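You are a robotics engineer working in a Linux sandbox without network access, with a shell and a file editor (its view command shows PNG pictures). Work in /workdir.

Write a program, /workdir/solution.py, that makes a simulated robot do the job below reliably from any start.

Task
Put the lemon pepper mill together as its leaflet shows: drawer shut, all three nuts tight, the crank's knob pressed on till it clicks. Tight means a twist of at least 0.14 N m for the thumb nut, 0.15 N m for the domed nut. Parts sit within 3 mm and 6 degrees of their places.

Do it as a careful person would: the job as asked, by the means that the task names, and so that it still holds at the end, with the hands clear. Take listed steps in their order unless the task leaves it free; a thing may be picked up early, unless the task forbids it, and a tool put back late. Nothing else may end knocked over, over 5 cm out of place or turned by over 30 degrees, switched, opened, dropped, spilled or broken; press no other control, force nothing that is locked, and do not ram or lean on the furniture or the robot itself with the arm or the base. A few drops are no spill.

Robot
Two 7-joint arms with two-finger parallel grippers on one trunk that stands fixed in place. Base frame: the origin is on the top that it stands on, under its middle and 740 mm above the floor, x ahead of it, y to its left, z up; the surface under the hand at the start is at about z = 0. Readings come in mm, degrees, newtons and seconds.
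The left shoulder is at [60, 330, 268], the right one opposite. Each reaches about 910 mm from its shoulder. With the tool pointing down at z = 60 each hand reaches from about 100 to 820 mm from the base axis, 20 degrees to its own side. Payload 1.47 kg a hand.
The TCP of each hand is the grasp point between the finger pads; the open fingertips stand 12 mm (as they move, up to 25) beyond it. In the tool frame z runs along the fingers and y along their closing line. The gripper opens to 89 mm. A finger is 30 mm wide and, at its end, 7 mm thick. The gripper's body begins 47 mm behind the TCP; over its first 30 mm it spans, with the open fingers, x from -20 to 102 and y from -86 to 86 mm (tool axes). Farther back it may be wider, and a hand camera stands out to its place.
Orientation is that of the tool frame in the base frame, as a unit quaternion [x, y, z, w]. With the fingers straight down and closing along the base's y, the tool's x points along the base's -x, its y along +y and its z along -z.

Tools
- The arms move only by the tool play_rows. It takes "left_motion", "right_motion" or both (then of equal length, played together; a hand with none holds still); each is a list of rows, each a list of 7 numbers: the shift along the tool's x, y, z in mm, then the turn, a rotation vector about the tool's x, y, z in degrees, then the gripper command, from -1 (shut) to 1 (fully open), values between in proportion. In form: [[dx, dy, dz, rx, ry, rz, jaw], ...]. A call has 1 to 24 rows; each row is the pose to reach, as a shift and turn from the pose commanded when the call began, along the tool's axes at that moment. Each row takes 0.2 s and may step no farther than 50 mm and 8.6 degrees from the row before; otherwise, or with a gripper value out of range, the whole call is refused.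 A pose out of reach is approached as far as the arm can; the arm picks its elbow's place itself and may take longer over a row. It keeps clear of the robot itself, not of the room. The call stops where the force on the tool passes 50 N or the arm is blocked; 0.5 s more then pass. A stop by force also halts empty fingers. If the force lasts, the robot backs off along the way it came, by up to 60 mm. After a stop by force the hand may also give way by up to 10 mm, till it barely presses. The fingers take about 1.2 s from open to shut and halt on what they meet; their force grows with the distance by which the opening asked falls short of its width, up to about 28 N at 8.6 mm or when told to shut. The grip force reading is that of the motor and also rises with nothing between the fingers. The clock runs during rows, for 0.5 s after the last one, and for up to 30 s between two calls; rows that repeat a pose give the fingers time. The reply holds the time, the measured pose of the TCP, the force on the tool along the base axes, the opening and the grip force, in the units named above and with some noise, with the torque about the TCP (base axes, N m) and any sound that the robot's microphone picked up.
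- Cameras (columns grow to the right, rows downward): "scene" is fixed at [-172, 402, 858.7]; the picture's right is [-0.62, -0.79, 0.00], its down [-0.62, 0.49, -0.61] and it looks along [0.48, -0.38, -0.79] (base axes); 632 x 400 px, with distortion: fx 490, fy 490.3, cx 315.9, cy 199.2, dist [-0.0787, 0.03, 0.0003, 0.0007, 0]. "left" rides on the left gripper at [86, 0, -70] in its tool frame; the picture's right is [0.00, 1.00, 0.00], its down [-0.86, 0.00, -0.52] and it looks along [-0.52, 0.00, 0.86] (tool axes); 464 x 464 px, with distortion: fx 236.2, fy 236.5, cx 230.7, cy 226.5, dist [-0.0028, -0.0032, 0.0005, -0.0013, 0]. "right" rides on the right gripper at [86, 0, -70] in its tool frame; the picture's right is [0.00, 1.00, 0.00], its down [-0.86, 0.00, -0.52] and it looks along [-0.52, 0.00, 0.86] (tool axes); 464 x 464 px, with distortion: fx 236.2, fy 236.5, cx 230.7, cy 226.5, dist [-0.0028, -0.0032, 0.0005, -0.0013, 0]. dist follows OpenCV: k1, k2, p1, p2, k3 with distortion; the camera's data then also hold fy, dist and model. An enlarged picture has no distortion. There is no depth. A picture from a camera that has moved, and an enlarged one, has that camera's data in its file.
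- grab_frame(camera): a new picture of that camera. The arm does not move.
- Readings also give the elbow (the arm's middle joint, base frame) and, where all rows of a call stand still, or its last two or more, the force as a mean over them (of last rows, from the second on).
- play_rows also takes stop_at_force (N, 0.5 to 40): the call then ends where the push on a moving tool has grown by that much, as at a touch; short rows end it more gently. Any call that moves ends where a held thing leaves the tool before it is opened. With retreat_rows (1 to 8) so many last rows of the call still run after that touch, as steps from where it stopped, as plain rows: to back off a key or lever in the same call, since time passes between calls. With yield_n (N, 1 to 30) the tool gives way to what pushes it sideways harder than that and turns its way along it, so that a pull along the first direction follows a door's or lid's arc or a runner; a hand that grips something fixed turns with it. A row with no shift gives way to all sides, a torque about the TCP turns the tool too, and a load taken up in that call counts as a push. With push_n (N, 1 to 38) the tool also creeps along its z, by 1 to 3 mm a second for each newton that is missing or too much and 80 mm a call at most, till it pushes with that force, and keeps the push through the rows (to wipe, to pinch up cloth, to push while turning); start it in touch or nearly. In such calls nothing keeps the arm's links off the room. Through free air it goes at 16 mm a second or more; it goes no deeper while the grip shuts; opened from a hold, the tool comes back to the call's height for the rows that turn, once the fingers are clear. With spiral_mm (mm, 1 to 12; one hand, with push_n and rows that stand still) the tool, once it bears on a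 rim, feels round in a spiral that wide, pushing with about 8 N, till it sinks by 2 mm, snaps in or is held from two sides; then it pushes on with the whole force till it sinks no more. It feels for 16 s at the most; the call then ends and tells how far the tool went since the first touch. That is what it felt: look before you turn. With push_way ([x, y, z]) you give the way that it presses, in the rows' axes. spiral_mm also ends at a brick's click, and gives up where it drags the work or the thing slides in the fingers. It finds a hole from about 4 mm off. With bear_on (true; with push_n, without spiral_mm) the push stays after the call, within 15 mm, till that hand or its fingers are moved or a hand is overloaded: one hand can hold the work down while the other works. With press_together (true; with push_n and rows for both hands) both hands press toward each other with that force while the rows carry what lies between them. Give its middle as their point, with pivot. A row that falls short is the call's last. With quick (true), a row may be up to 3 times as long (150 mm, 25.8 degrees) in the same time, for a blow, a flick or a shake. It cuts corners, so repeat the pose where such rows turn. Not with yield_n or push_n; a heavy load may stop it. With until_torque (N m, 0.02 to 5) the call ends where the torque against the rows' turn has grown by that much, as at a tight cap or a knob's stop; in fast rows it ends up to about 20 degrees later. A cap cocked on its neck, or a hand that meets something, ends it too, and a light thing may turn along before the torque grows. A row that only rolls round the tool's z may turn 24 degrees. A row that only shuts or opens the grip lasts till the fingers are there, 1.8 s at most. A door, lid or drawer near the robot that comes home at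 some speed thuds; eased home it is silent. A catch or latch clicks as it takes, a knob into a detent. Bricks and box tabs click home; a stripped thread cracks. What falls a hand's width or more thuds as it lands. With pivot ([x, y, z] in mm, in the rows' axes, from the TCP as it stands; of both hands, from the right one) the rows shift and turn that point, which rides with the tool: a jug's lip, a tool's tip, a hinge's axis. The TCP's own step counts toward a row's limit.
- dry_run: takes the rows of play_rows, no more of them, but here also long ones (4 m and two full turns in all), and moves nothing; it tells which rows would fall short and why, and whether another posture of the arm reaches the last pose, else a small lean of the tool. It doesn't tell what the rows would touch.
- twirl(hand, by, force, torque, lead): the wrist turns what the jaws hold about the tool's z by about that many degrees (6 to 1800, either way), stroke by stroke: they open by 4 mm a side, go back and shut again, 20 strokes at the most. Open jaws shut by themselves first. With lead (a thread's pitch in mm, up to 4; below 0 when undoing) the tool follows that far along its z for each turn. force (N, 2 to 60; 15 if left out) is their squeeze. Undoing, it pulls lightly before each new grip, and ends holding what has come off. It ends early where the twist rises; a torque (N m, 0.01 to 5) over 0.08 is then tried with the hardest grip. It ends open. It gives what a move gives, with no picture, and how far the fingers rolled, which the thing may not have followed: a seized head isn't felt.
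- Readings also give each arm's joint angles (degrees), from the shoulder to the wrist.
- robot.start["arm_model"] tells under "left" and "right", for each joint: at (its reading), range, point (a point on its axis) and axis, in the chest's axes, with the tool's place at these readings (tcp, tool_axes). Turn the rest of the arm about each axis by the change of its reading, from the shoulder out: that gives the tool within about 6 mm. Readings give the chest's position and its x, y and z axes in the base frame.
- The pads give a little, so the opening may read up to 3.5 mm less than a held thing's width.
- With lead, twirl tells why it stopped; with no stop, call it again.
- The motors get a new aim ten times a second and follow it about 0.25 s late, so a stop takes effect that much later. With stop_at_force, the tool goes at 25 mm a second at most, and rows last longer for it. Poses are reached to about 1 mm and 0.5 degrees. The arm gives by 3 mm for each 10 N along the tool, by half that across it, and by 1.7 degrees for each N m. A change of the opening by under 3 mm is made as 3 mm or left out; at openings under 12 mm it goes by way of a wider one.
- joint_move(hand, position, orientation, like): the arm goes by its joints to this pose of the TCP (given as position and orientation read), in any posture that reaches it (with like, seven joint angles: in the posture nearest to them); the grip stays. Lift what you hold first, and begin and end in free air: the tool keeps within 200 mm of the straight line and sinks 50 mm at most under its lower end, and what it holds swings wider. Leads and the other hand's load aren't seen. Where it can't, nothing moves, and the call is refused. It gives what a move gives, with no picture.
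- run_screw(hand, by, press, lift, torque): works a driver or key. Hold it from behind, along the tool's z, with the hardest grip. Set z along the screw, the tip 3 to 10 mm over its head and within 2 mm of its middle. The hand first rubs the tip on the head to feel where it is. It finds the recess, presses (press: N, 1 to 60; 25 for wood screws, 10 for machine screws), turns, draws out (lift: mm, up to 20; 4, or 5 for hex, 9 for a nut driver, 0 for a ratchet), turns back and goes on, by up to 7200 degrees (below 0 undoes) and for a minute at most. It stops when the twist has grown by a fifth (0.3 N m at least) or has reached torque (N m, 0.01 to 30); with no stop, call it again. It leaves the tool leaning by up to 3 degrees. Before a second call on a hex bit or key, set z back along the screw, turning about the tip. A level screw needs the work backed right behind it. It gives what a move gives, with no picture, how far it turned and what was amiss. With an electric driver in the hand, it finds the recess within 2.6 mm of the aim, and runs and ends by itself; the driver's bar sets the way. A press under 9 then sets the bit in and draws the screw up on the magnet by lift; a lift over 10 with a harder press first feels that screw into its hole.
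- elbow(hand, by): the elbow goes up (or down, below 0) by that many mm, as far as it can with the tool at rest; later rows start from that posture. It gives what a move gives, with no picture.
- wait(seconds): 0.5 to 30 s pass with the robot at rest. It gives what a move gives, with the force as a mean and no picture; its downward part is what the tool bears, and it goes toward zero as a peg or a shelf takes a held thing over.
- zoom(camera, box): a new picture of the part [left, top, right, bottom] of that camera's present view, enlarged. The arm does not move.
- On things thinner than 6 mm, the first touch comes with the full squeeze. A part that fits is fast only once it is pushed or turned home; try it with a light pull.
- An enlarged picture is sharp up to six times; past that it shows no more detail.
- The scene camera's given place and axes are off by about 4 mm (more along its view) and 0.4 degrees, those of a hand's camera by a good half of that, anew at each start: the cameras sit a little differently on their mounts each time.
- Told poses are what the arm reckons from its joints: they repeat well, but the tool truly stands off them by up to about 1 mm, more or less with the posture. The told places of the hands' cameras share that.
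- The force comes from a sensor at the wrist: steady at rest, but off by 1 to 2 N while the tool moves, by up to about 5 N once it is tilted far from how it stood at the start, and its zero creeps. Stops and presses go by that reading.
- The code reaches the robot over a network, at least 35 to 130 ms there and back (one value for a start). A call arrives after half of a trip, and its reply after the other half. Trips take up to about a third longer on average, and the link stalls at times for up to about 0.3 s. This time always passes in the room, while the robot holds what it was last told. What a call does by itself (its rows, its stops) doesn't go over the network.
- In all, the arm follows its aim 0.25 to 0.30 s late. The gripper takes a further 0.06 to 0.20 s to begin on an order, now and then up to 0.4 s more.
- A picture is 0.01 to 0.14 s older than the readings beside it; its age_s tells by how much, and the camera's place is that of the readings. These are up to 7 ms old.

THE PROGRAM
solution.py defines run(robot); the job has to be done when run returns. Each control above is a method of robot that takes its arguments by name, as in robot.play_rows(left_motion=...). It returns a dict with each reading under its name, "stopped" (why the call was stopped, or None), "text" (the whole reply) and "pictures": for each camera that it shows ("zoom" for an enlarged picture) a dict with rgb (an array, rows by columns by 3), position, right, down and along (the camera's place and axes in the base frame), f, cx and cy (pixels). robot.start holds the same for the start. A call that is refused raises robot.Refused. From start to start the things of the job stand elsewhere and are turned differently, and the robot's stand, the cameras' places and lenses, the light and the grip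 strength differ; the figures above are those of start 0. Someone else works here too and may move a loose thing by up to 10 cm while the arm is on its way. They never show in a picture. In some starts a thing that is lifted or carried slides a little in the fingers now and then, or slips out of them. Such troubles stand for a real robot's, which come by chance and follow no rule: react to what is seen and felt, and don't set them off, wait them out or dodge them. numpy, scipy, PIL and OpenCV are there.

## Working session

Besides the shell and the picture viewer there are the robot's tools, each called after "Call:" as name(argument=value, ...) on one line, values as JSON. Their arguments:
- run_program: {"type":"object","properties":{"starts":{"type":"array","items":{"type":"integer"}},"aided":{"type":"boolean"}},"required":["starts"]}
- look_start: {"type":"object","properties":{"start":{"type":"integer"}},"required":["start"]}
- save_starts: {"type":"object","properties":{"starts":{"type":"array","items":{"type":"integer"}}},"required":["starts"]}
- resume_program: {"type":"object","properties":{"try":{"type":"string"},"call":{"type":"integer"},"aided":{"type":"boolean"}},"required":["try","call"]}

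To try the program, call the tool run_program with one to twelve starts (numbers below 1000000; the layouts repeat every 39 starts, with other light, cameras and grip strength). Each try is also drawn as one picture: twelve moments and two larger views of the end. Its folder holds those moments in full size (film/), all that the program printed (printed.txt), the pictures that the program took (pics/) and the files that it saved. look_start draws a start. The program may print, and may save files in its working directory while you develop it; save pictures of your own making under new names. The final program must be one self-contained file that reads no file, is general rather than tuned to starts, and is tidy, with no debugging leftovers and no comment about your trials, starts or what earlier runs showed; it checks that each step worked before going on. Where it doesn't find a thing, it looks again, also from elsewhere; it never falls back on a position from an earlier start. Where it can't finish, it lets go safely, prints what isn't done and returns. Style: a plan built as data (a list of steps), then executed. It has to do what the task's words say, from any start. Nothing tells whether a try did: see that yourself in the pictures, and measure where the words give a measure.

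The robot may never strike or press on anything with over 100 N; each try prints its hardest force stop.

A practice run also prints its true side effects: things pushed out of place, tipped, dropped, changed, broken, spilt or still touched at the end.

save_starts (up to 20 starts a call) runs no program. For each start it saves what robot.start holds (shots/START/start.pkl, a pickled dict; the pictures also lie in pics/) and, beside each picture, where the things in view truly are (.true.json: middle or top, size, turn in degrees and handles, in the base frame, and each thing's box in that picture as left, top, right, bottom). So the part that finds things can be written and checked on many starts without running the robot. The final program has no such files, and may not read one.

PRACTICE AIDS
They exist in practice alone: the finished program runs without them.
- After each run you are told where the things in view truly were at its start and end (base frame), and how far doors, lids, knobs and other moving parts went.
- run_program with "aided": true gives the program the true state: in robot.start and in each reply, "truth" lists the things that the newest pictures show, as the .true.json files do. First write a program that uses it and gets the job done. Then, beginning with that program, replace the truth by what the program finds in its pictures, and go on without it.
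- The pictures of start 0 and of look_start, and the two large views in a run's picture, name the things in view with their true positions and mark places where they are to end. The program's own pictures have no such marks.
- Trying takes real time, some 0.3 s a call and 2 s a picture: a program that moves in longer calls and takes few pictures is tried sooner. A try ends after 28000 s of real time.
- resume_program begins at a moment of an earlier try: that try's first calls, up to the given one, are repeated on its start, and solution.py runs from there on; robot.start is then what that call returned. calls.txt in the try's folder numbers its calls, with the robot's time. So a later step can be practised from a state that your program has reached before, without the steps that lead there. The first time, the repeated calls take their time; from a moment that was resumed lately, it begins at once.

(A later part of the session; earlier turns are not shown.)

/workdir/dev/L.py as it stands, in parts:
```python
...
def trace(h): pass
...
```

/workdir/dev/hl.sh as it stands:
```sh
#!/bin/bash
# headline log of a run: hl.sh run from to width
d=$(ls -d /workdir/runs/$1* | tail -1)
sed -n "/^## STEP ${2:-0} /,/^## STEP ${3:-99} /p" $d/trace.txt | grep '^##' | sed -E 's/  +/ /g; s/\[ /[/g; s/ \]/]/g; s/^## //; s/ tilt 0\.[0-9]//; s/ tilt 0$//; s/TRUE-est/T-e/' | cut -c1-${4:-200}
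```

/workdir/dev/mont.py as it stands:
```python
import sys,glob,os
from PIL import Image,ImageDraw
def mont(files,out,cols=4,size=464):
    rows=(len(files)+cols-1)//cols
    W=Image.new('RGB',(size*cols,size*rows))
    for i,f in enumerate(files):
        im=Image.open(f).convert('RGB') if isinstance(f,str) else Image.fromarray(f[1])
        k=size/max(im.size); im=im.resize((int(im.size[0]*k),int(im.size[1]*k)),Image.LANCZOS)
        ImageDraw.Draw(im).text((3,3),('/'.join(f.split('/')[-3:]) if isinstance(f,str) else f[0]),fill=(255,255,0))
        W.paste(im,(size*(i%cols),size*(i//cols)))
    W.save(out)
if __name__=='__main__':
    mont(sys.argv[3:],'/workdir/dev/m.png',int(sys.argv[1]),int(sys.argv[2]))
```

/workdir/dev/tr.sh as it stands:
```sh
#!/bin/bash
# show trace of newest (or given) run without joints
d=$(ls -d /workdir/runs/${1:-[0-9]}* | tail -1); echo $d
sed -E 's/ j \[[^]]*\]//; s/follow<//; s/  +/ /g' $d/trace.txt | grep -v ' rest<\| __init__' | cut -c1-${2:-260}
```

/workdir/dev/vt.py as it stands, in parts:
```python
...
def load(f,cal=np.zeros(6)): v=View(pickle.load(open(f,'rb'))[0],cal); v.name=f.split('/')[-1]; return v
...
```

```bash
cd /workdir && cat > dev/pf.sh <<'EOF'
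#!/bin/bash
# pictures with fits: pf.sh run pattern -> "file name q"
d=$(ls -d /workdir/runs/$1* | tail -1)
awk -v d=$d '/^PIC/{p=$2} /^## fit/{match($0,/q [0-9.]+/); print d"/"p".pkl", $3, $4, substr($0,RSTART,RLENGTH)}' $d/trace.txt | grep "$2"
EOF
chmod +x dev/pf.sh; A=$(dev/pf.sh 048_start1 " ring" | head -2 | cut -d' ' -f1); B=$(dev/pf.sh 048_start1 " drawer" | sed -n '6p;9p' | cut -d' ' -f1); dev/pf.sh 048_start2 " ring" | head -3;  dev/pf.sh 048_start3 " drawer" | head -4; C=$(dev/pf.sh 048_start2 " ring" | head -1 | cut -d' ' -f1);  D=$(dev/pf.sh 048_start4 " drawer" | sed -n '2p' | cut -d' ' -f1); python3 dev/L.py 3 520 $A $B $C $D; for s in 1 2 4; do dev/tr.sh 048_start$s 215 | grep -B3 "TROUBLE slide.*\(mouth\|before\)" | head -12; done
```

```text
/workdir/runs/048_start2/v046_measure.pkl ring burr q 0.00
/workdir/runs/048_start2/v062_make_out.pkl ring burr q 0.96
/workdir/runs/048_start2/v063_measure.pkl ring burr q 0.79
/workdir/runs/048_start3/v025_measure.pkl drawer [281.57 q 0.10
/workdir/runs/048_start3/v041_make_out.pkl drawer [218.4 q 0.88
/workdir/runs/048_start3/v045_measure.pkl drawer [218.29 q 0.97
/workdir/runs/048_start3/v046_measure.pkl drawer [218.53 q 0.83
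t: 263.7 l feel<slide_in<carry_out [273.2 140.1 37.9] yaw 155.4 F [-0.3 -1. -0.6] T [ 0.03 0.1 -0.04] w 56.4 
t: 265.5 l feel<slide_in<carry_out [280.3 137. 37.8] yaw 155.5 F [ 0.5 -0.4 -0.5] T [0.04 0.08 0.01] w 56.4 stopped in row 6 (left hand): the force on the tool changed by as much as was asked; the commanded pose now
t: 267.5 l move<slide_in<carry_out [257.1 147.7 39.5] yaw 155.5 F [ 0.7 -0.7 -0.6] T [0.1 0.12 0. ] w 56.4 
## TROUBLE slide the drawer in the drawer does not go into the box's mouth
t: 244.7 r move<settle<slide_in [260.1 -29.8 40.9] yaw -151.5 F [ 0.2 0.2 -0.5] T [-0.04 0.03 0. ] w 56.2 
t: 246.2 r feel<slide_in<carry_out [260.8 -28.9 41.7] yaw -151.5 F [-0.5 -0.4 -0.3] T [-0.04 0.03 0.01] w 56.2 stopped in row 5 (right hand): the force on the tool changed by as much as was asked; the commanded pose
t: 247.4 r move<slide_in<carry_out [250.5 -34.1 41.3] yaw -151.6 F [ 0. 0.2 -0.5] T [-0.04 0.01 0. ] w 56.2 
## TROUBLE slide the drawer in the drawer does not go into the box's mouth
--
t: 305.9 r feel<slide_in<carry_out [269.9 -24.1 39.3] yaw -151.3 F [ 0.1 0.3 -0.6] T [-0.06 0.02 0. ] w 56.2 
t: 310.5 r feel<slide_in<carry_out [300.5 -7.5 38.2] yaw -151.3 F [ 0.1 0.4 -0.5] T [-0.07 0.02 0. ] w 56.2 stopped in row 20 (right hand): the force on the tool changed by as much as was asked; the commanded pose n
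t: 313.9 r move<slide_in<carry_out [253.9 -32.7 39.8] yaw -151.3 F [ 0.2 0.5 -0.5] T [-0.07 0.05 0. ] w 56.2 
## TROUBLE slide the drawer in the drawer does not go into the box's mouth
--
t: 375.2 r feel<slide_in<carry_out [269.6 -24.4 40.9] yaw -151.4 F [ 0. -0.1 -0.1] T [-0.04 0.02 0. ] w 56.2 
t: 376.6 r feel<slide_in<carry_out [272.6 -22.7 41. ] yaw -151.4 F [ 0.4 0.3 -0.2] T [-0.06 0. -0.02] w 56.2 stopped in row 4 (right hand): the force on the tool changed by as much as was asked; the commanded pose n
## fit drawer [400.14 -64.78 118.31] yaw 27.2 tilt 0.0 q 0.66 n 138 moved [ 0.14 -0. 0. ] -0.1 TRUE-est [ 0.02 -0.06 -0.31] dyaw -0.2 tilt 0
t: 543.4 r feel<slide_in<carry_out [391.3 -47.9 52.4] yaw -62.7 F [-1.2 -0.3 -1.2] T [ 0.05 -0.19 0.01] w 56.4 
t: 544.9 r feel<slide_in<carry_out [391.2 -47.5 44.2] yaw -62.7 F [-1.7 -0.2 -0.3] T [ 0.02 -0.23 0.01] w 56.4 stopped in row 3 (right hand): the force on the tool changed by as much as was asked; the commanded pose
## TROUBLE slide the drawer in something is in the way before the box
--
## fit drawer [399.27 -63.49 117.81] yaw 27.4 tilt 0.4 q 0.86 n 120 moved [-0.13 0.33 -0.65] 0.0 TRUE-est [-1.1 0.65 0.19] dyaw -0.4 tilt 0
t: 699.4 r feel<slide_in<carry_out [390.9 -47.9 52.9] yaw 117.1 F [-1.5 -0.5 -1.3] T [ 0.08 -0.22 0.01] w 56.4 
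t: 700.9 r feel<slide_in<carry_out [390.8 -47.9 43.8] yaw 117.1 F [-1.5 -0.5 -0.9] T [ 0.09 -0.23 0. ] w 56.4 stopped in row 3 (right hand): the force on the tool changed by as much as was asked; the commanded pose 
## TROUBLE slide the drawer in something is in the way before the box
--
## fit drawer [399.7 -65.13 117.78] yaw 26.9 tilt 0.1 q 0.85 n 120 moved [ 0.26 0.76 -0. ] -0.1 TRUE-est [-0.54 1.29 0.22] dyaw 0.1 tilt 0
t: 860.8 r feel<slide_in<carry_out [390.6 -47.1 52.8] yaw 117.2 F [-1.3 -0.2 -1.5] T [ 0.04 -0.19 0.02] w 56.4 
```

View /workdir/dev/m.png

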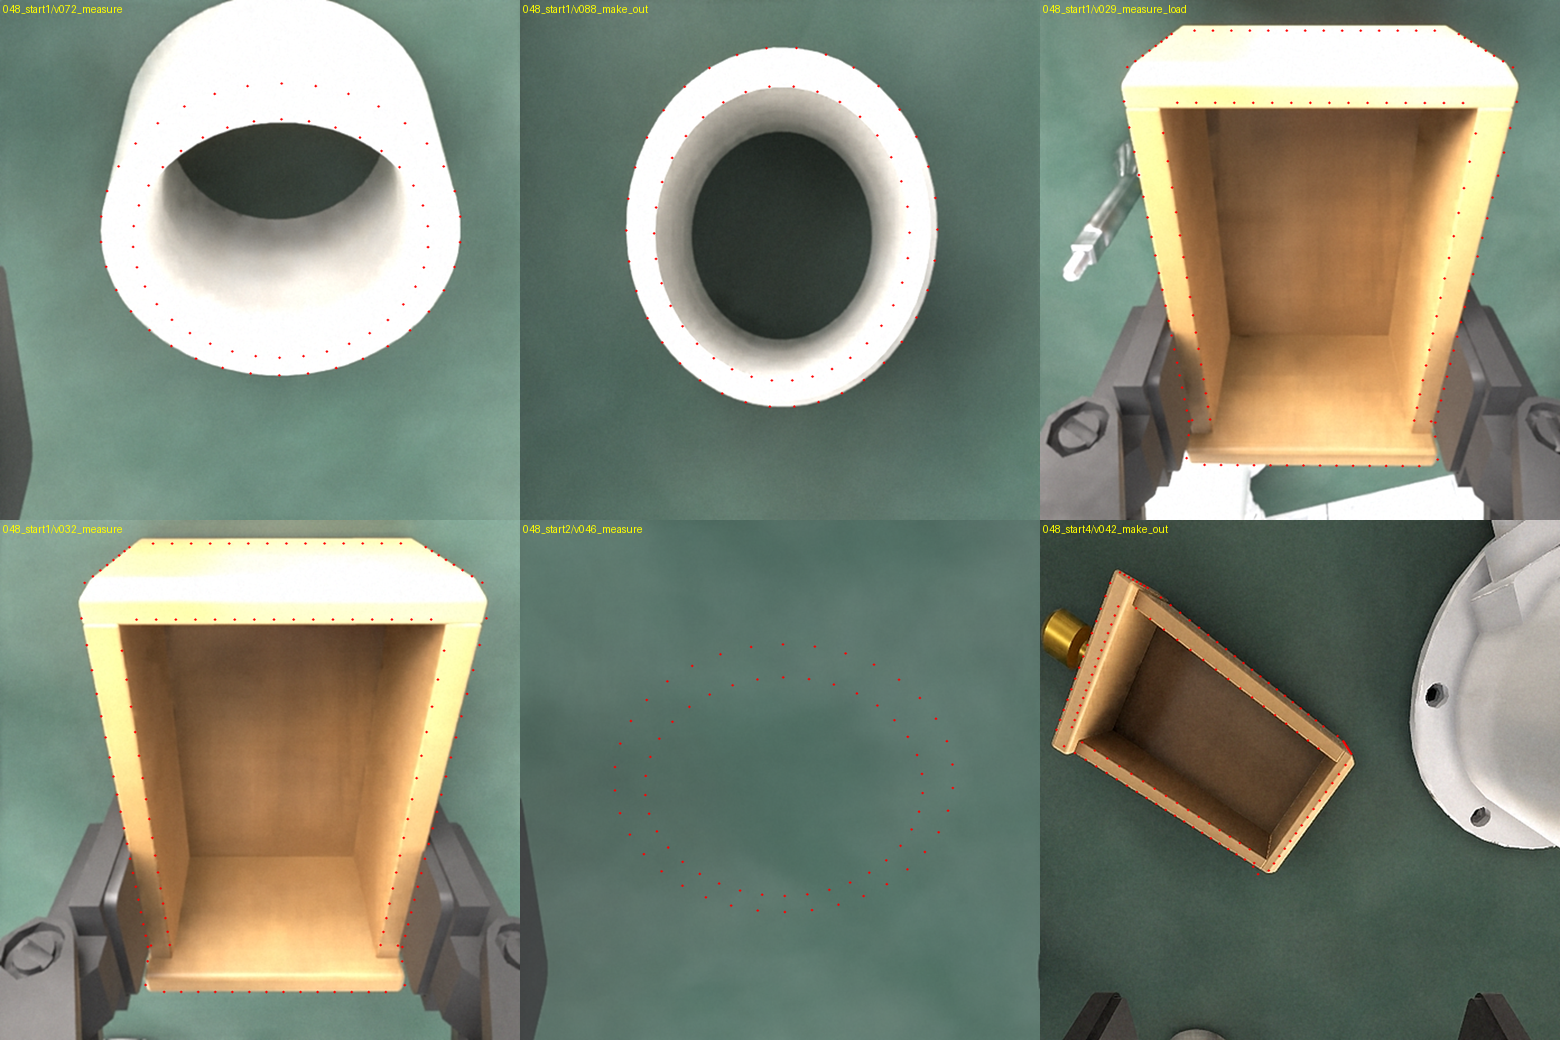

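```bash
cd /workdir && for s in 1 2 3; do echo == $s; dev/tr.sh 048_start$s 400 | grep "slide_in<carry\|settle<slide_in\|TROUBLE slide\|## fit drawer.* 11[678]\.\|SLID" | grep -v "bring\|let_go" | sed -E 's/\(.*hand\).*//; s/<slide_in.*out//; s/ T \[[^]]*\]//; s/tilt 0.0//' | head -42; done; dev/hl.sh 048_start2 1 2 150 | grep "fit box"
```

```text
== 1
## fit drawer [241.59 152.21 117.59] yaw -114.3 tilt 0.2 q 0.57 n 138 moved [ 0.38 0.13 -0. ] -0.2 TRUE-est [-0.08 0.58 -0.59] dyaw 0.3 tilt 0
t: 247.6 l feel [257.6 147.1 52.8] yaw 155.3 F [ 0.6 -0.3 -0.2] w 56.4 
t: 248.8 l feel [256.9 147.3 40.7] yaw 155.2 F [ 0.5 -0.4 -0.4] w 56.4 
t: 249.7 l move<settle<slide_in [266.8 143.4 40.3] yaw 155.3 F [ 0.4 -0.4 -0.6] w 56.4 
t: 250.7 l move<settle<slide_in [266.9 143. 41.3] yaw 155.2 F [ 0.9 -0.5 -0.8] w 56.4 
t: 251.8 l move<settle<slide_in [266.8 143.1 41. ] yaw 155.2 F [ 0.9 -0.5 -0.8] w 56.4 
t: 252.9 l move<settle<slide_in [266.8 143.1 40.8] yaw 155.2 F [ 0.9 -0.5 -0.8] w 56.4 
t: 253.9 l move<settle<slide_in [266.6 142.9 40.2] yaw 155.8 F [ 0.6 -0.3 -0.7] w 56.4 
t: 254.9 l move<settle<slide_in [266.4 142.9 40.4] yaw 155.8 F [ 0.3 -0.1 -0.5] w 56.4 
t: 257.1 l feel [266. 143.5 37.7] yaw 155.5 F [ 0.7 -0.4 -0.3] w 56.4 stopped in row 8 
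t: 257.9 l move<settle<slide_in [266.3 142.3 38.7] yaw 155.5 F [ 0.5 -0.2 -0.6] w 56.4 
t: 258.9 l move<settle<slide_in [267.3 143. 38.8] yaw 155.5 F [ 0.9 -0.4 -0.3] w 56.4 
t: 259.9 l move<settle<slide_in [266.5 142.9 38.2] yaw 155.5 F [ 0.5 -0.4 -0.9] w 56.4 
t: 263.7 l feel [273.2 140.1 37.9] yaw 155.4 F [-0.3 -1. -0.6] w 56.4 
t: 265.5 l feel [280.3 137. 37.8] yaw 155.5 F [ 0.5 -0.4 -0.5] w 56.4 stopped in row 6 
t: 267.5 l move [257.1 147.7 39.5] yaw 155.5 F [ 0.7 -0.7 -0.6] w 56.4 
## TROUBLE slide the drawer in the drawer does not go into the box's mouth
## TROUBLE slide the drawer in the drawer is not where it was
## fit drawer [ 118.68 -119.76 0. ] yaw -114.2  q 0.89 n 137 moved [0. 0. 0.] 0.0 TRUE-est [1.04 0.02 0. ] dyaw -0.8 tilt 0
## TROUBLE slide the drawer in the drawer is not where it was
## fit drawer [ 118.79 -119.83 0. ] yaw -114.2  q 0.89 n 137 moved [0. 0. 0.] 0.0 TRUE-est [0.92 0.09 0. ] dyaw -0.8 tilt 0
## SLID [ 0.66 -0.42 2.08] [-0. -2.67 -1.13]
## fit drawer [241.98 154.42 117.24] yaw -114.7 tilt 2.6 q 0.62 n 138 moved [-0.48 0.29 -0.81] -0.0 TRUE-est [ 0.73 -0.17 -3.24] dyaw -0.3 tilt 3
t: 567.9 l feel [258.8 146.3 54.1] yaw 155.3 F [ 1. -0.5 -0.7] w 56.4 
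t: 569.1 l feel [258.2 146.7 42.9] yaw 155.4 F [ 1. -0.5 -0.7] w 56.4 
t: 570.0 l move<settle<slide_in [267.3 142.2 42.5] yaw 155.4 F [ 0.9 -0.4 -0.5] w 56.4 
t: 571.0 l move<settle<slide_in [267.5 142.3 43.5] yaw 155.4 F [ 0.8 -0.4 -0.8] w 56.4 
t: 573.4 l feel [267.5 142.1 39.6] yaw 155.4 F [ 1. -0.2 -0.1] w 56.4 stopped in row 9 
t: 574.2 l move<settle<slide_in [267.2 143.1 40.6] yaw 155.4 F [ 1. -0.5 -0.9] w 56.4 
t: 575.2 l move<settle<slide_in [267.3 142.9 40.3] yaw 155.4 F [ 1.1 -0.7 -0.5] w 56.4 
t: 579.3 l feel [274.7 139.2 40.4] yaw 155.4 F [ 0.8 -0.2 -0.9] w 56.4 
t: 583.9 l feel [309.9 123.2 40.4] yaw 155.4 F [ 0.8 -0.3 -0.8] w 56.4 
== 2
## fit drawer [235.21 -42.56 118.46] yaw -61.5 tilt 0.2 q 0.83 n 138 moved [0.16 0.33 0. ] -0.1 TRUE-est [ 0.42 -0.5 0.54] dyaw 0.5 tilt 0
t: 230.6 r feel [251.3 -33.4 52.7] yaw -151.5 F [-0.1 0.2 -0.5] w 56.2 
t: 231.8 r feel [251. -33.6 40.6] yaw -151.5 F [ 0. 0.2 -0.5] w 56.2 
t: 232.6 r move<settle<slide_in [257.2 -30.6 40.2] yaw -151.4 F [-6. -1.8 1.9] w 56.2 
t: 233.6 r move<settle<slide_in [260.1 -29.2 40.3] yaw -151.4 F [-5.4 -3. 2. ] w 56.2 
t: 234.6 r move<settle<slide_in [260.6 -29.2 40.6] yaw -151.4 F [-5. -2.3 1. ] w 56.2 
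t: 235.6 r move<settle<slide_in [260.5 -29.1 40.6] yaw -151.5 F [-3.1 -2.3 0.3] w 56.2 
t: 236.5 r move<settle<slide_in [260.4 -28.9 40.8] yaw -151.5 F [-3.1 -2.4 0.1] w 56.2 
t: 237.5 r move<settle<slide_in [260.6 -28.8 41. ] yaw -151.5 F [-2.4 -1.7 0.5] w 56.2 
t: 238.9 r feel [260.4 -28.7 40.5] yaw -151.5 F [-2.5 -2. 1.2] w 56.2 stopped in row 4 
t: 239.7 r move<settle<slide_in [260.4 -29.1 40.3] yaw -151.4 F [-2.9 -0.5 -1. ] w 56.2 
t: 240.7 r move<settle<slide_in [260.6 -28.9 42.5] yaw -151.5 F [-1.1 -0.6 1.4] w 56.2 
t: 241.7 r move<settle<slide_in [260.5 -29.2 41.2] yaw -151.5 F [ 0. 0.3 -0.6] w 56.2 
t: 242.7 r move<settle<slide_in [260.6 -29.4 42. ] yaw -151.5 F [ 0.1 0.1 -0.6] w 56.2 
t: 243.7 r move<settle<slide_in [260.4 -29.7 41.6] yaw -151.5 F [ 0. 0.1 -0.6] w 56.2 
t: 244.7 r move<settle<slide_in [260.1 -29.8 40.9] yaw -151.5 F [ 0.2 0.2 -0.5] w 56.2 
t: 246.2 r feel [260.8 -28.9 41.7] yaw -151.5 F [-0.5 -0.4 -0.3] w 56.2 stopped in row 5 
t: 247.4 r move [250.5 -34.1 41.3] yaw -151.6 F [ 0. 0.2 -0.5] w 56.2 
## TROUBLE slide the drawer in the drawer does not go into the box's mouth
## fit drawer [233.75 -42.75 118.26] yaw -61.8 tilt 0.2 q 0.68 n 138 moved [0.04 0.07 0. ] -0.5 TRUE-est [-0.36 0.13 -0.26] dyaw -0.2 tilt 0
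t: 293.0 r feel [253.3 -32.5 52.3] yaw -151.8 F [ 0.1 0.1 -0.5] w 56.2 
t: 294.2 r feel [253.5 -32.7 40.5] yaw -151.8 F [ 0.2 0.3 -0.5] w 56.2 
t: 295.0 r move<settle<slide_in [262.6 -28. 40.3] yaw -151.8 F [ 0. 0.2 -0.7] w 56.2 
t: 297.1 r feel [262.9 -27.8 38.1] yaw -151.8 F [-0.1 0.3 -0.3] w 56.2 stopped in row 8 
t: 297.9 r move<settle<slide_in [263.1 -27.4 38.6] yaw -151.0 F [ 0. 0.3 -0.5] w 56.2 
t: 298.9 r move<settle<slide_in [262.3 -28.2 39.5] yaw -151.0 F [ 0.2 0.2 -0.6] w 56.2 
t: 299.9 r move<settle<slide_in [262.5 -28.2 39.2] yaw -151.3 F [ 0.1 0.3 -0.6] w 56.2 
t: 300.9 r move<settle<slide_in [263.3 -27.6 39. ] yaw -151.3 F [ 0.1 0.3 -0.6] w 56.2 
t: 302.1 r move<settle<slide_in [263. -28. 39.] yaw -151.3 F [ 0. 0.3 -0.6] w 56.2 
t: 305.9 r feel [269.9 -24.1 39.3] yaw -151.3 F [ 0.1 0.3 -0.6] w 56.2 
t: 310.5 r feel [300.5 -7.5 38.2] yaw -151.3 F [ 0.1 0.4 -0.5] w 56.2 stopped in row 20 
t: 313.9 r move [253.9 -32.7 39.8] yaw -151.3 F [ 0.2 0.5 -0.5] w 56.2 
## TROUBLE slide the drawer in the drawer does not go into the box's mouth
## SLID [1.24 0.36 2.39] [ 0. -4.41 1.08]
## fit drawer [237.72 -42.17 117.15] yaw -61.4 tilt 4.1 q 0.71 n 138 moved [-0.83 -0.74 -0.71] 0.1 TRUE-est [ 0.92 1.11 -5.15] dyaw 0.4 tilt 4
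t: 360.3 r feel [253.4 -32.7 54.5] yaw -151.4 F [ 0. 0.3 -0.6] w 56.2 
t: 361.5 r feel [253.2 -33. 42.8] yaw -151.4 F [ 0.2 0.2 -0.6] w 56.2 
t: 362.3 r move<settle<slide_in [263. -28.1 42. ] yaw -151.5 F [ 0.1 0.2 -0.5] w 56.2 
t: 363.3 r move<settle<slide_in [261.9 -27.3 43.3] yaw -151.4 F [ 0.1 0.2 -0.6] w 56.2 
t: 364.3 r move<settle<slide_in [262.9 -28.4 42.9] yaw -151.4 F [ 0.1 0.4 -0.6] w 56.2 
t: 365.3 r move<settle<slide_in [262.7 -28.4 42.9] yaw -151.4 F [ 0.2 0.3 -0.5] w 56.2 
t: 366.3 r move<settle<slide_in [261.7 -27.7 42.4] yaw -151.4 F [ 0.2 0.3 -0.7] w 56.2 
== 3
## TROUBLE slide the drawer in the drawer is not where it was
## fit drawer [418.43 508.84 117.46] yaw 100.4 tilt 0.1 q 0.84 n 124 moved [ 0.06 -0.01 -0. ] 0.1 TRUE-est [-0.88 -0.8 0.54] dyaw -0.4 tilt 0
t: 385.9 l feel [401. 504.9 52.6] yaw -169.9 F [ 1.1 -0.1 0. ] w 56.3 
t: 387.1 l feel [400.9 505. 40.4] yaw -169.9 F [ 1. -0.1 -0.1] w 56.3 
t: 387.8 l move<settle<slide_in [391.2 503.2 40.7] yaw -169.9 F [ 1. -0.1 -0.1] w 56.3 
t: 388.8 l move<settle<slide_in [390.4 503.5 40.2] yaw -169.9 F [1. 0. 0.3] w 56.3 
t: 389.8 l move<settle<slide_in [390.4 503.5 40.6] yaw -169.9 F [ 0.8 -0.1 0.2] w 56.3 
t: 390.8 l move<settle<slide_in [390.9 504. 41.4] yaw -169.9 F [ 0.8 -0.1 -0.3] w 56.3 
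t: 393.5 l feel [391.1 504. 38. ] yaw -169.9 F [1.2 0. 0.4] w 56.3 stopped in row 11 
t: 394.3 l move<settle<slide_in [390.9 503.7 38.8] yaw -169.4 F [ 1. -0.3 0. ] w 56.3 
t: 398.2 l feel [382.4 502.6 38.6] yaw -169.7 F [ 1.4 -0.3 0.3] w 56.3 
t: 402.8 l feel [344.9 495.3 38.7] yaw -169.6 F [ 1.2 -0.1 0.3] w 56.3 
## SLID [-0.29 -0.03 -0.56] [-0. -0.01 -0. ]
fit box [360.36 24.98 0.] yaw -61.5 q 0.94 n 111 moved [-0.41 -0.32 0.] 0.0 T-e [0.64 0.02 0.] dyaw -0.5
fit box [364.02 26.82 0.] yaw -61.5 q 1.00 n 110 moved [3.65 1.84 0.] 0.1 T-e [-0.02 0.18 0.] dyaw 0.5
fit box [364.22 27.15 0.] yaw -61.4 q 0.93 n 111 moved [0.2 0.33 0.] 0.0 T-e [-0.22 -0.15 0.] dyaw 0.4
fit box [364.55 27.49 0.] yaw -61.5 q 0.99 n 88 moved [0.33 0.34 0.] -0.0 T-e [-0.55 -0.49 0.] dyaw 0.5
```

```bash
cd /workdir && cat > dev/qs.py <<'EOF'
import glob,re,sys,numpy as np
from collections import defaultdict
G=defaultdict(list);B=defaultdict(list)
for tr in sorted(glob.glob('/workdir/runs/%s/trace.txt'%sys.argv[1])):
    for l in open(tr):
        m=re.match(r'## fit (.*?) \[.* q ([\d.]+) .*TRUE-est \[([^]]*)\]',l)
        if m:
            e=np.array(m.group(3).split(),float); n=m.group(1).replace('first ','').replace('second ','')
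            (G if np.hypot(*e[:2])<3 else B)[n].append(float(m.group(2)))
for n in G: print(n,len(G[n]),np.percentile(G[n],[0,1,5,20,50]).round(2),'false',sorted(B[n])[::-1][:10])
EOF
python3 dev/qs.py '0[34][0-9]*'; python3 - <<'EOF'
import pickle,numpy as np
d=pickle.load(open('/workdir/runs/048_start1/v072_measure.pkl','rb')); a=d['shot']['rgb']; print(a.shape,a[40:80,220:260].reshape(-1,3).min(0),a[40:80,220:260].reshape(-1,3).mean(0),a[400:440,200:240].reshape(-1,3).mean(0))
EOF
dev/hl.sh 048_start2 3 99 150 | grep -v "^find\|^take" | sed -E 's/ n [0-9]+ moved.*T-e/ T-e/; s/yaw [-0-9.]+ q/q/' | awk '!/^fit/ || /crank/' | head -90
```

```text
drawer 99 [0.38 0.49 0.56 0.69 0.8 ] false [0.86, 0.85, 0.74, 0.68, 0.67, 0.67, 0.67, 0.66, 0.66, 0.65]
mill box 8 [0.21 0.24 0.35 0.62 0.78] false []
ring burr 123 [0.32 0.32 0.57 0.76 0.89] false [0.15, 0.14, 0.12, 0.0]
burr shaft 8 [0.   0.   0.   0.26 0.69] false [0.0, 0.0, 0.0]
hopper 85 [0.32 0.56 0.66 0.83 0.87] false [0.14]
thumb nut 93 [0.21 0.85 0.95 0.97 1.  ] false []
setting collar 4 [0.93 0.93 0.94 0.96 0.98] false []
crank 127 [0.27 0.68 0.73 0.82 0.87] false [0.25, 0.22, 0.22, 0.2, 0.04, 0.03]
box 160 [0.65 0.68 0.94 0.98 0.99] false []
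shaft 184 [0.55 0.61 0.73 0.9  0.96] false [0.75]
collar 16 [0.7  0.72 0.81 0.89 0.95] false []
domed nut 126 [0.67 0.71 0.78 0.81 0.85] false [0.39, 0.39, 0.39, 0.33, 0.16]
knob 15 [0.71 0.72 0.77 0.83 0.89] false []
(464, 464, 3) [250 250 250] [254.443125 254.439375 254.42875 ] [110.306875 142.868125 129.12875 ]
STEP 3 set the ring burr in t: 478.1 cpu 20
TROUBLE set the ring burr in the ring burr is not where it was
made out ring burr 0 [0.96 0. 0.]
height -0.49772347954147733 True
STEP 4 set the shaft in t: 644.1 cpu 33
DRY right 10 [193.46 299.73 96.48] yaw -77.3 stretch 573 roll -25 right hand would fall short: row 9, 10 (row 9: the arm would meet the other arm; sho
DRY right 10 [193.46 299.73 96.48] yaw -167.3 stretch 573 roll 65 right hand would fall short: row 9, 10 (row 9: the arm would meet the other arm; sho
DRY right 11 [193.46 299.73 96.48] yaw 102.7 stretch 573 roll 155 right hand would fall short: row 10, 11 (row 10: the arm would meet the other arm; s
DRY right 10 [193.46 299.73 65.12] yaw -77.3 stretch 569 roll -25 right hand would fall short: row 9, 10 (row 9: the arm would meet the other arm; sho
DRY right 10 [193.46 299.73 65.12] yaw -122.3 stretch 569 roll 20 right hand would fall short: row 9, 10 (row 9: the arm would meet the other arm; sho
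DRY right 10 [193.46 299.73 65.12] yaw -167.3 stretch 569 roll 65 right hand would fall short: row 9, 10 (row 9: the arm would meet the other arm; sho
DRY right 10 [193.46 299.73 65.12] yaw -152.3 stretch 569 roll 50 right hand would fall short: row 9, 10 (row 9: the arm would meet the other arm; sho
DRY right 10 [193.46 299.73 65.12] yaw -137.3 stretch 569 roll 35 right hand would fall short: row 9, 10 (row 9: the arm would meet the other arm; sho
DRY right 10 [193.46 299.73 65.12] yaw -62.3 stretch 569 roll -40 right hand would fall short: row 9, 10 (row 9: the arm would meet the other arm; sho
DRY right 10 [193.46 299.73 65.12] yaw 177.7 stretch 569 roll 80 right hand would fall short: row 9, 10 (row 9: the arm would meet the other arm; shor
DRY right 10 [193.46 299.73 65.12] yaw -92.3 stretch 569 roll -10 right hand would fall short: row 9, 10 (row 9: the arm would meet the other arm; sho
DRY right 10 [193.46 299.73 65.12] yaw -107.3 stretch 569 roll 5 right hand would fall short: row 9, 10 (row 9: the arm would meet the other arm; shor
DRY right 10 [193.46 299.73 65.12] yaw 162.7 stretch 569 roll 95 right hand would fall short: row 9, 10 (row 9: the arm would meet the other arm; shor
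DRY right 10 [193.46 299.73 96.48] yaw -77.3 stretch 573 roll -25 right hand would fall short: row 9, 10 (row 9: the arm would meet the other arm; sho
DRY right 10 [193.46 299.73 96.48] yaw -167.3 stretch 573 roll 65 right hand would fall short: row 9, 10 (row 9: the arm would meet the other arm; sho
DRY right 10 [193.46 299.73 65.12] yaw 147.7 stretch 569 roll 110 right hand would fall short: row 9, 10 (row 9: the arm would meet the other arm; sho
DRY right 10 [193.46 299.73 65.12] yaw 132.7 stretch 569 roll 125 right hand would fall short: row 9, 10 (row 9: the arm would meet the other arm; sho
DRY right 8 [193.85 298.72 65.12] yaw -164.6 stretch 569 roll 63 right hand would fall short: row 1, 7, 8 (row 1: the arm would meet the other arm; sh
DRY right 5 [193.85 298.72 65.12] yaw -74.6 stretch 569 roll -27 right hand would fall short: row 1, 2, 3, 4, 5 (row 1: the arm would meet the other a
DRY right 6 [193.85 298.72 65.12] yaw -119.6 stretch 569 roll 18 right hand would fall short: row 1, 2, 3, 5, 6 (row 1: the arm would meet the other a
DRY right 8 [193.85 298.72 65.12] yaw -149.6 stretch 569 roll 48 right hand would fall short: row 1, 7, 8 (row 1: the arm would meet the other arm; sh
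DRY right 7 [193.85 298.72 65.12] yaw -134.6 stretch 569 roll 33 right hand would fall short: row 1, 6, 7 (row 1: the arm would meet the other arm; sh
DRY right 5 [193.85 298.72 65.12] yaw -89.6 stretch 569 roll -12 right hand would fall short: row 1, 2, 3, 4, 5 (row 1: the arm would meet the other a
DRY right 5 [193.85 298.72 65.12] yaw -59.6 stretch 569 roll -42 right hand would fall short: row 1, 2, 3, 4, 5 (row 1: the arm would meet the other a
DRY right 5 [193.85 298.72 65.12] yaw -104.6 stretch 569 roll 3 right hand would fall short: row 1, 2, 3, 4, 5 (row 1: the arm would meet the other ar
DRY right 9 [193.85 298.72 65.12] yaw -179.6 stretch 569 roll 78 right hand would fall short: row 1, 8, 9 (row 1: the arm would meet the other arm; sh
DRY right 10 [193.85 298.72 65.12] yaw 165.4 stretch 569 roll 93 right hand would fall short: row 1, 9, 10 (row 1: the arm would meet the other arm; s
DRY right 12 [193.85 298.72 65.12] yaw 135.4 stretch 569 roll 123 right hand would fall short: row 1, 11, 12 (row 1: the arm would meet the other arm;
DRY right 11 [193.85 298.72 65.12] yaw 150.4 stretch 569 roll 108 right hand would fall short: row 1, 10, 11 (row 1: the arm would meet the other arm;
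DRY right 8 [193.85 298.72 96.48] yaw -149.6 stretch 572 roll 48 right hand would fall short: row 1, 7, 8 (row 1: the arm would meet the other arm; sh
DRY right 5 [193.85 298.72 96.48] yaw -59.6 stretch 572 roll -42 right hand would fall short: row 1, 2, 3, 4, 5 (row 1: the arm would meet the other a
DRY right 4 [194.04 298.04 65.82] yaw -74.6 tilt 15.0 stretch 512 roll -30 right hand would fall short: row 1, 2 (row 1: the arm would meet the other 
DRY right 9 [194.56 298.72 65.82] yaw -179.6 tilt 15.0 stretch 586 roll 72 right hand would fall short: row 1 (row 1: the arm would meet the other arm
DRY right 8 [194.54 298.91 65.82] yaw -164.6 tilt 15.0 stretch 602 roll 58 right hand would fall short: row 1 (row 1: the arm would meet the other arm
height 0.29931888669553075 True
STEP 5 set the hopper on t: 720.2 cpu 41
height 0.2000108483991596 True
STEP 6 set the first thumb nut on t: 766.4 cpu 43
height 0.49963749025627635 True
STEP 7 tighten the first thumb nut t: 813.0 cpu 45
wrench first thumb nut [0.12 0.05 0.05 -0.01 0. 0.16 0.26 0.26 0.18 0.16 0.05 0.04 -0.01 0.11] -0.02
wrench first thumb nut [0.32 0.16 0.18 0.11 0.05 -0.01 0.01 0.29 0.22 0.14 0.1 0.07 -0.04 -0.05] -0.02
wrench first thumb nut [0.3 0.25 0.16 0.15 0.03 -0.01 -0.08 0.28 0.21 0.16 0.13 0.06 0. -0.1] -0.02
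STEP 8 set the second thumb nut on t: 1014.0 cpu 46
SLID [-0.09 -0.04 2.33] [0. -0.34 -0.]
height -0.32601438986347375 True
STEP 9 tighten the second thumb nut t: 1048.2 cpu 47
wrench second thumb nut [0.12 0.05 -0.1 -0.08 0.1 0.21 0.29 0.27 0.17 0.16 0.13 0.03 -0.02 -0.03] -0.02
wrench second thumb nut [0.27 0.26 0.2 0.11 0.07 -0.02 -0.08 0.22 0.24 0.17 0.12 0.03 0.03 -0.11] -0.02
wrench second thumb nut [0.2 0.22 0.18 0.14 0.09 0.02 -0.06 0.1 0.26 0.16 0.13 0.1 0.02 -0.05] -0.02
STEP 10 set the collar on t: 1243.7 cpu 48
height 0.10200834592603769 True
STEP 11 set the crank on t: 1289.5 cpu 50
fit crank [192.91 -159.31 0.] q 0.97 T-e [0.15 0.26 0.] dyaw -0.2
fit crank [193.24 -159.61 0.] q 0.89 T-e [-0.17 -0.43 0.] dyaw -0.0
fit crank [364.74 27.3 193.86] q 0.83 T-e [-0.63 -0.11 0.14] dyaw 0.5
height 0.012427610813432466 True
fit crank [365.24 25.93 125.89] yaw -62.4 tilt 4.1 q 0.81 T-e [0.32 -1.03 -5.89] dyaw 0.4 tilt 4
STEP 12 set the domed nut on t: 1356.8 cpu 52
height 0.30025487493779224 True
STEP 13 tighten the domed nut t: 1422.2 cpu 55
fit crank [364.77 26.25 126.5] yaw -62.5 tilt 4.7 q 0.82 T-e [-0.2 -1.35 -7.5] dyaw 0.5 tilt 5
crank held right 20.0 [-0.5 1.3 0.3] cost 1.7
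wrench domed nut [0.07 0.04 0.05 0.05 0.1 0.11 0.15 0.15 0.07 0.07 0.07 0.09 0.21 0.24] -0.01
wrench domed nut [0.25 0.08 0.07 0.07 0.06 0.06 0.09 0.09 0.08 0.09 0.1 0.1 0.1 0.09] 0.00
wrench domed nut [0.12 0.13 0.39 0.29 0.21 0.15 0.07 -0.01 0.14 0.38 0.29 0.22 0.15 0.07] -0.01
STEP 14 turn the crank along the box t: 1671.4 cpu 58
fit crank [365.36 26.42 125.76] q 0.83 T-e [0.21 -0.52 -0.76] dyaw 0.2
STEP 15 set the knob on t: 1682.8 cpu 58
fit crank [365.36 26.07 125.77] q 0.93 T-e [0.21 -0.17 -0.77] dyaw 0.3
SLID [-0.04 -0.02 0.02] [-0. 0.12 0.]
height 0.3902212137475658 True
STEP 16 press the knob on t: 1726.8 cpu 60
STEP 17 true the crank t: 1742.4 cpu 60
fit crank [364.99 26.06 125.82] yaw -61.0 tilt 2.3 q 0.98 T-e [1.04 -1.45 -3.82] dyaw -0.0 tilt 3
fit crank [366.14 26.05 125.69] yaw -60.8 tilt 3.3 q 0.83 T-e [-0.64 0.26 -0.69] dyaw 0.8
fit crank [365.66 25.74 125.37] yaw -59.2 tilt 1.7 q 0.92 T-e [0.32 -0.74 -1.37] dyaw 0.2 tilt 1
```

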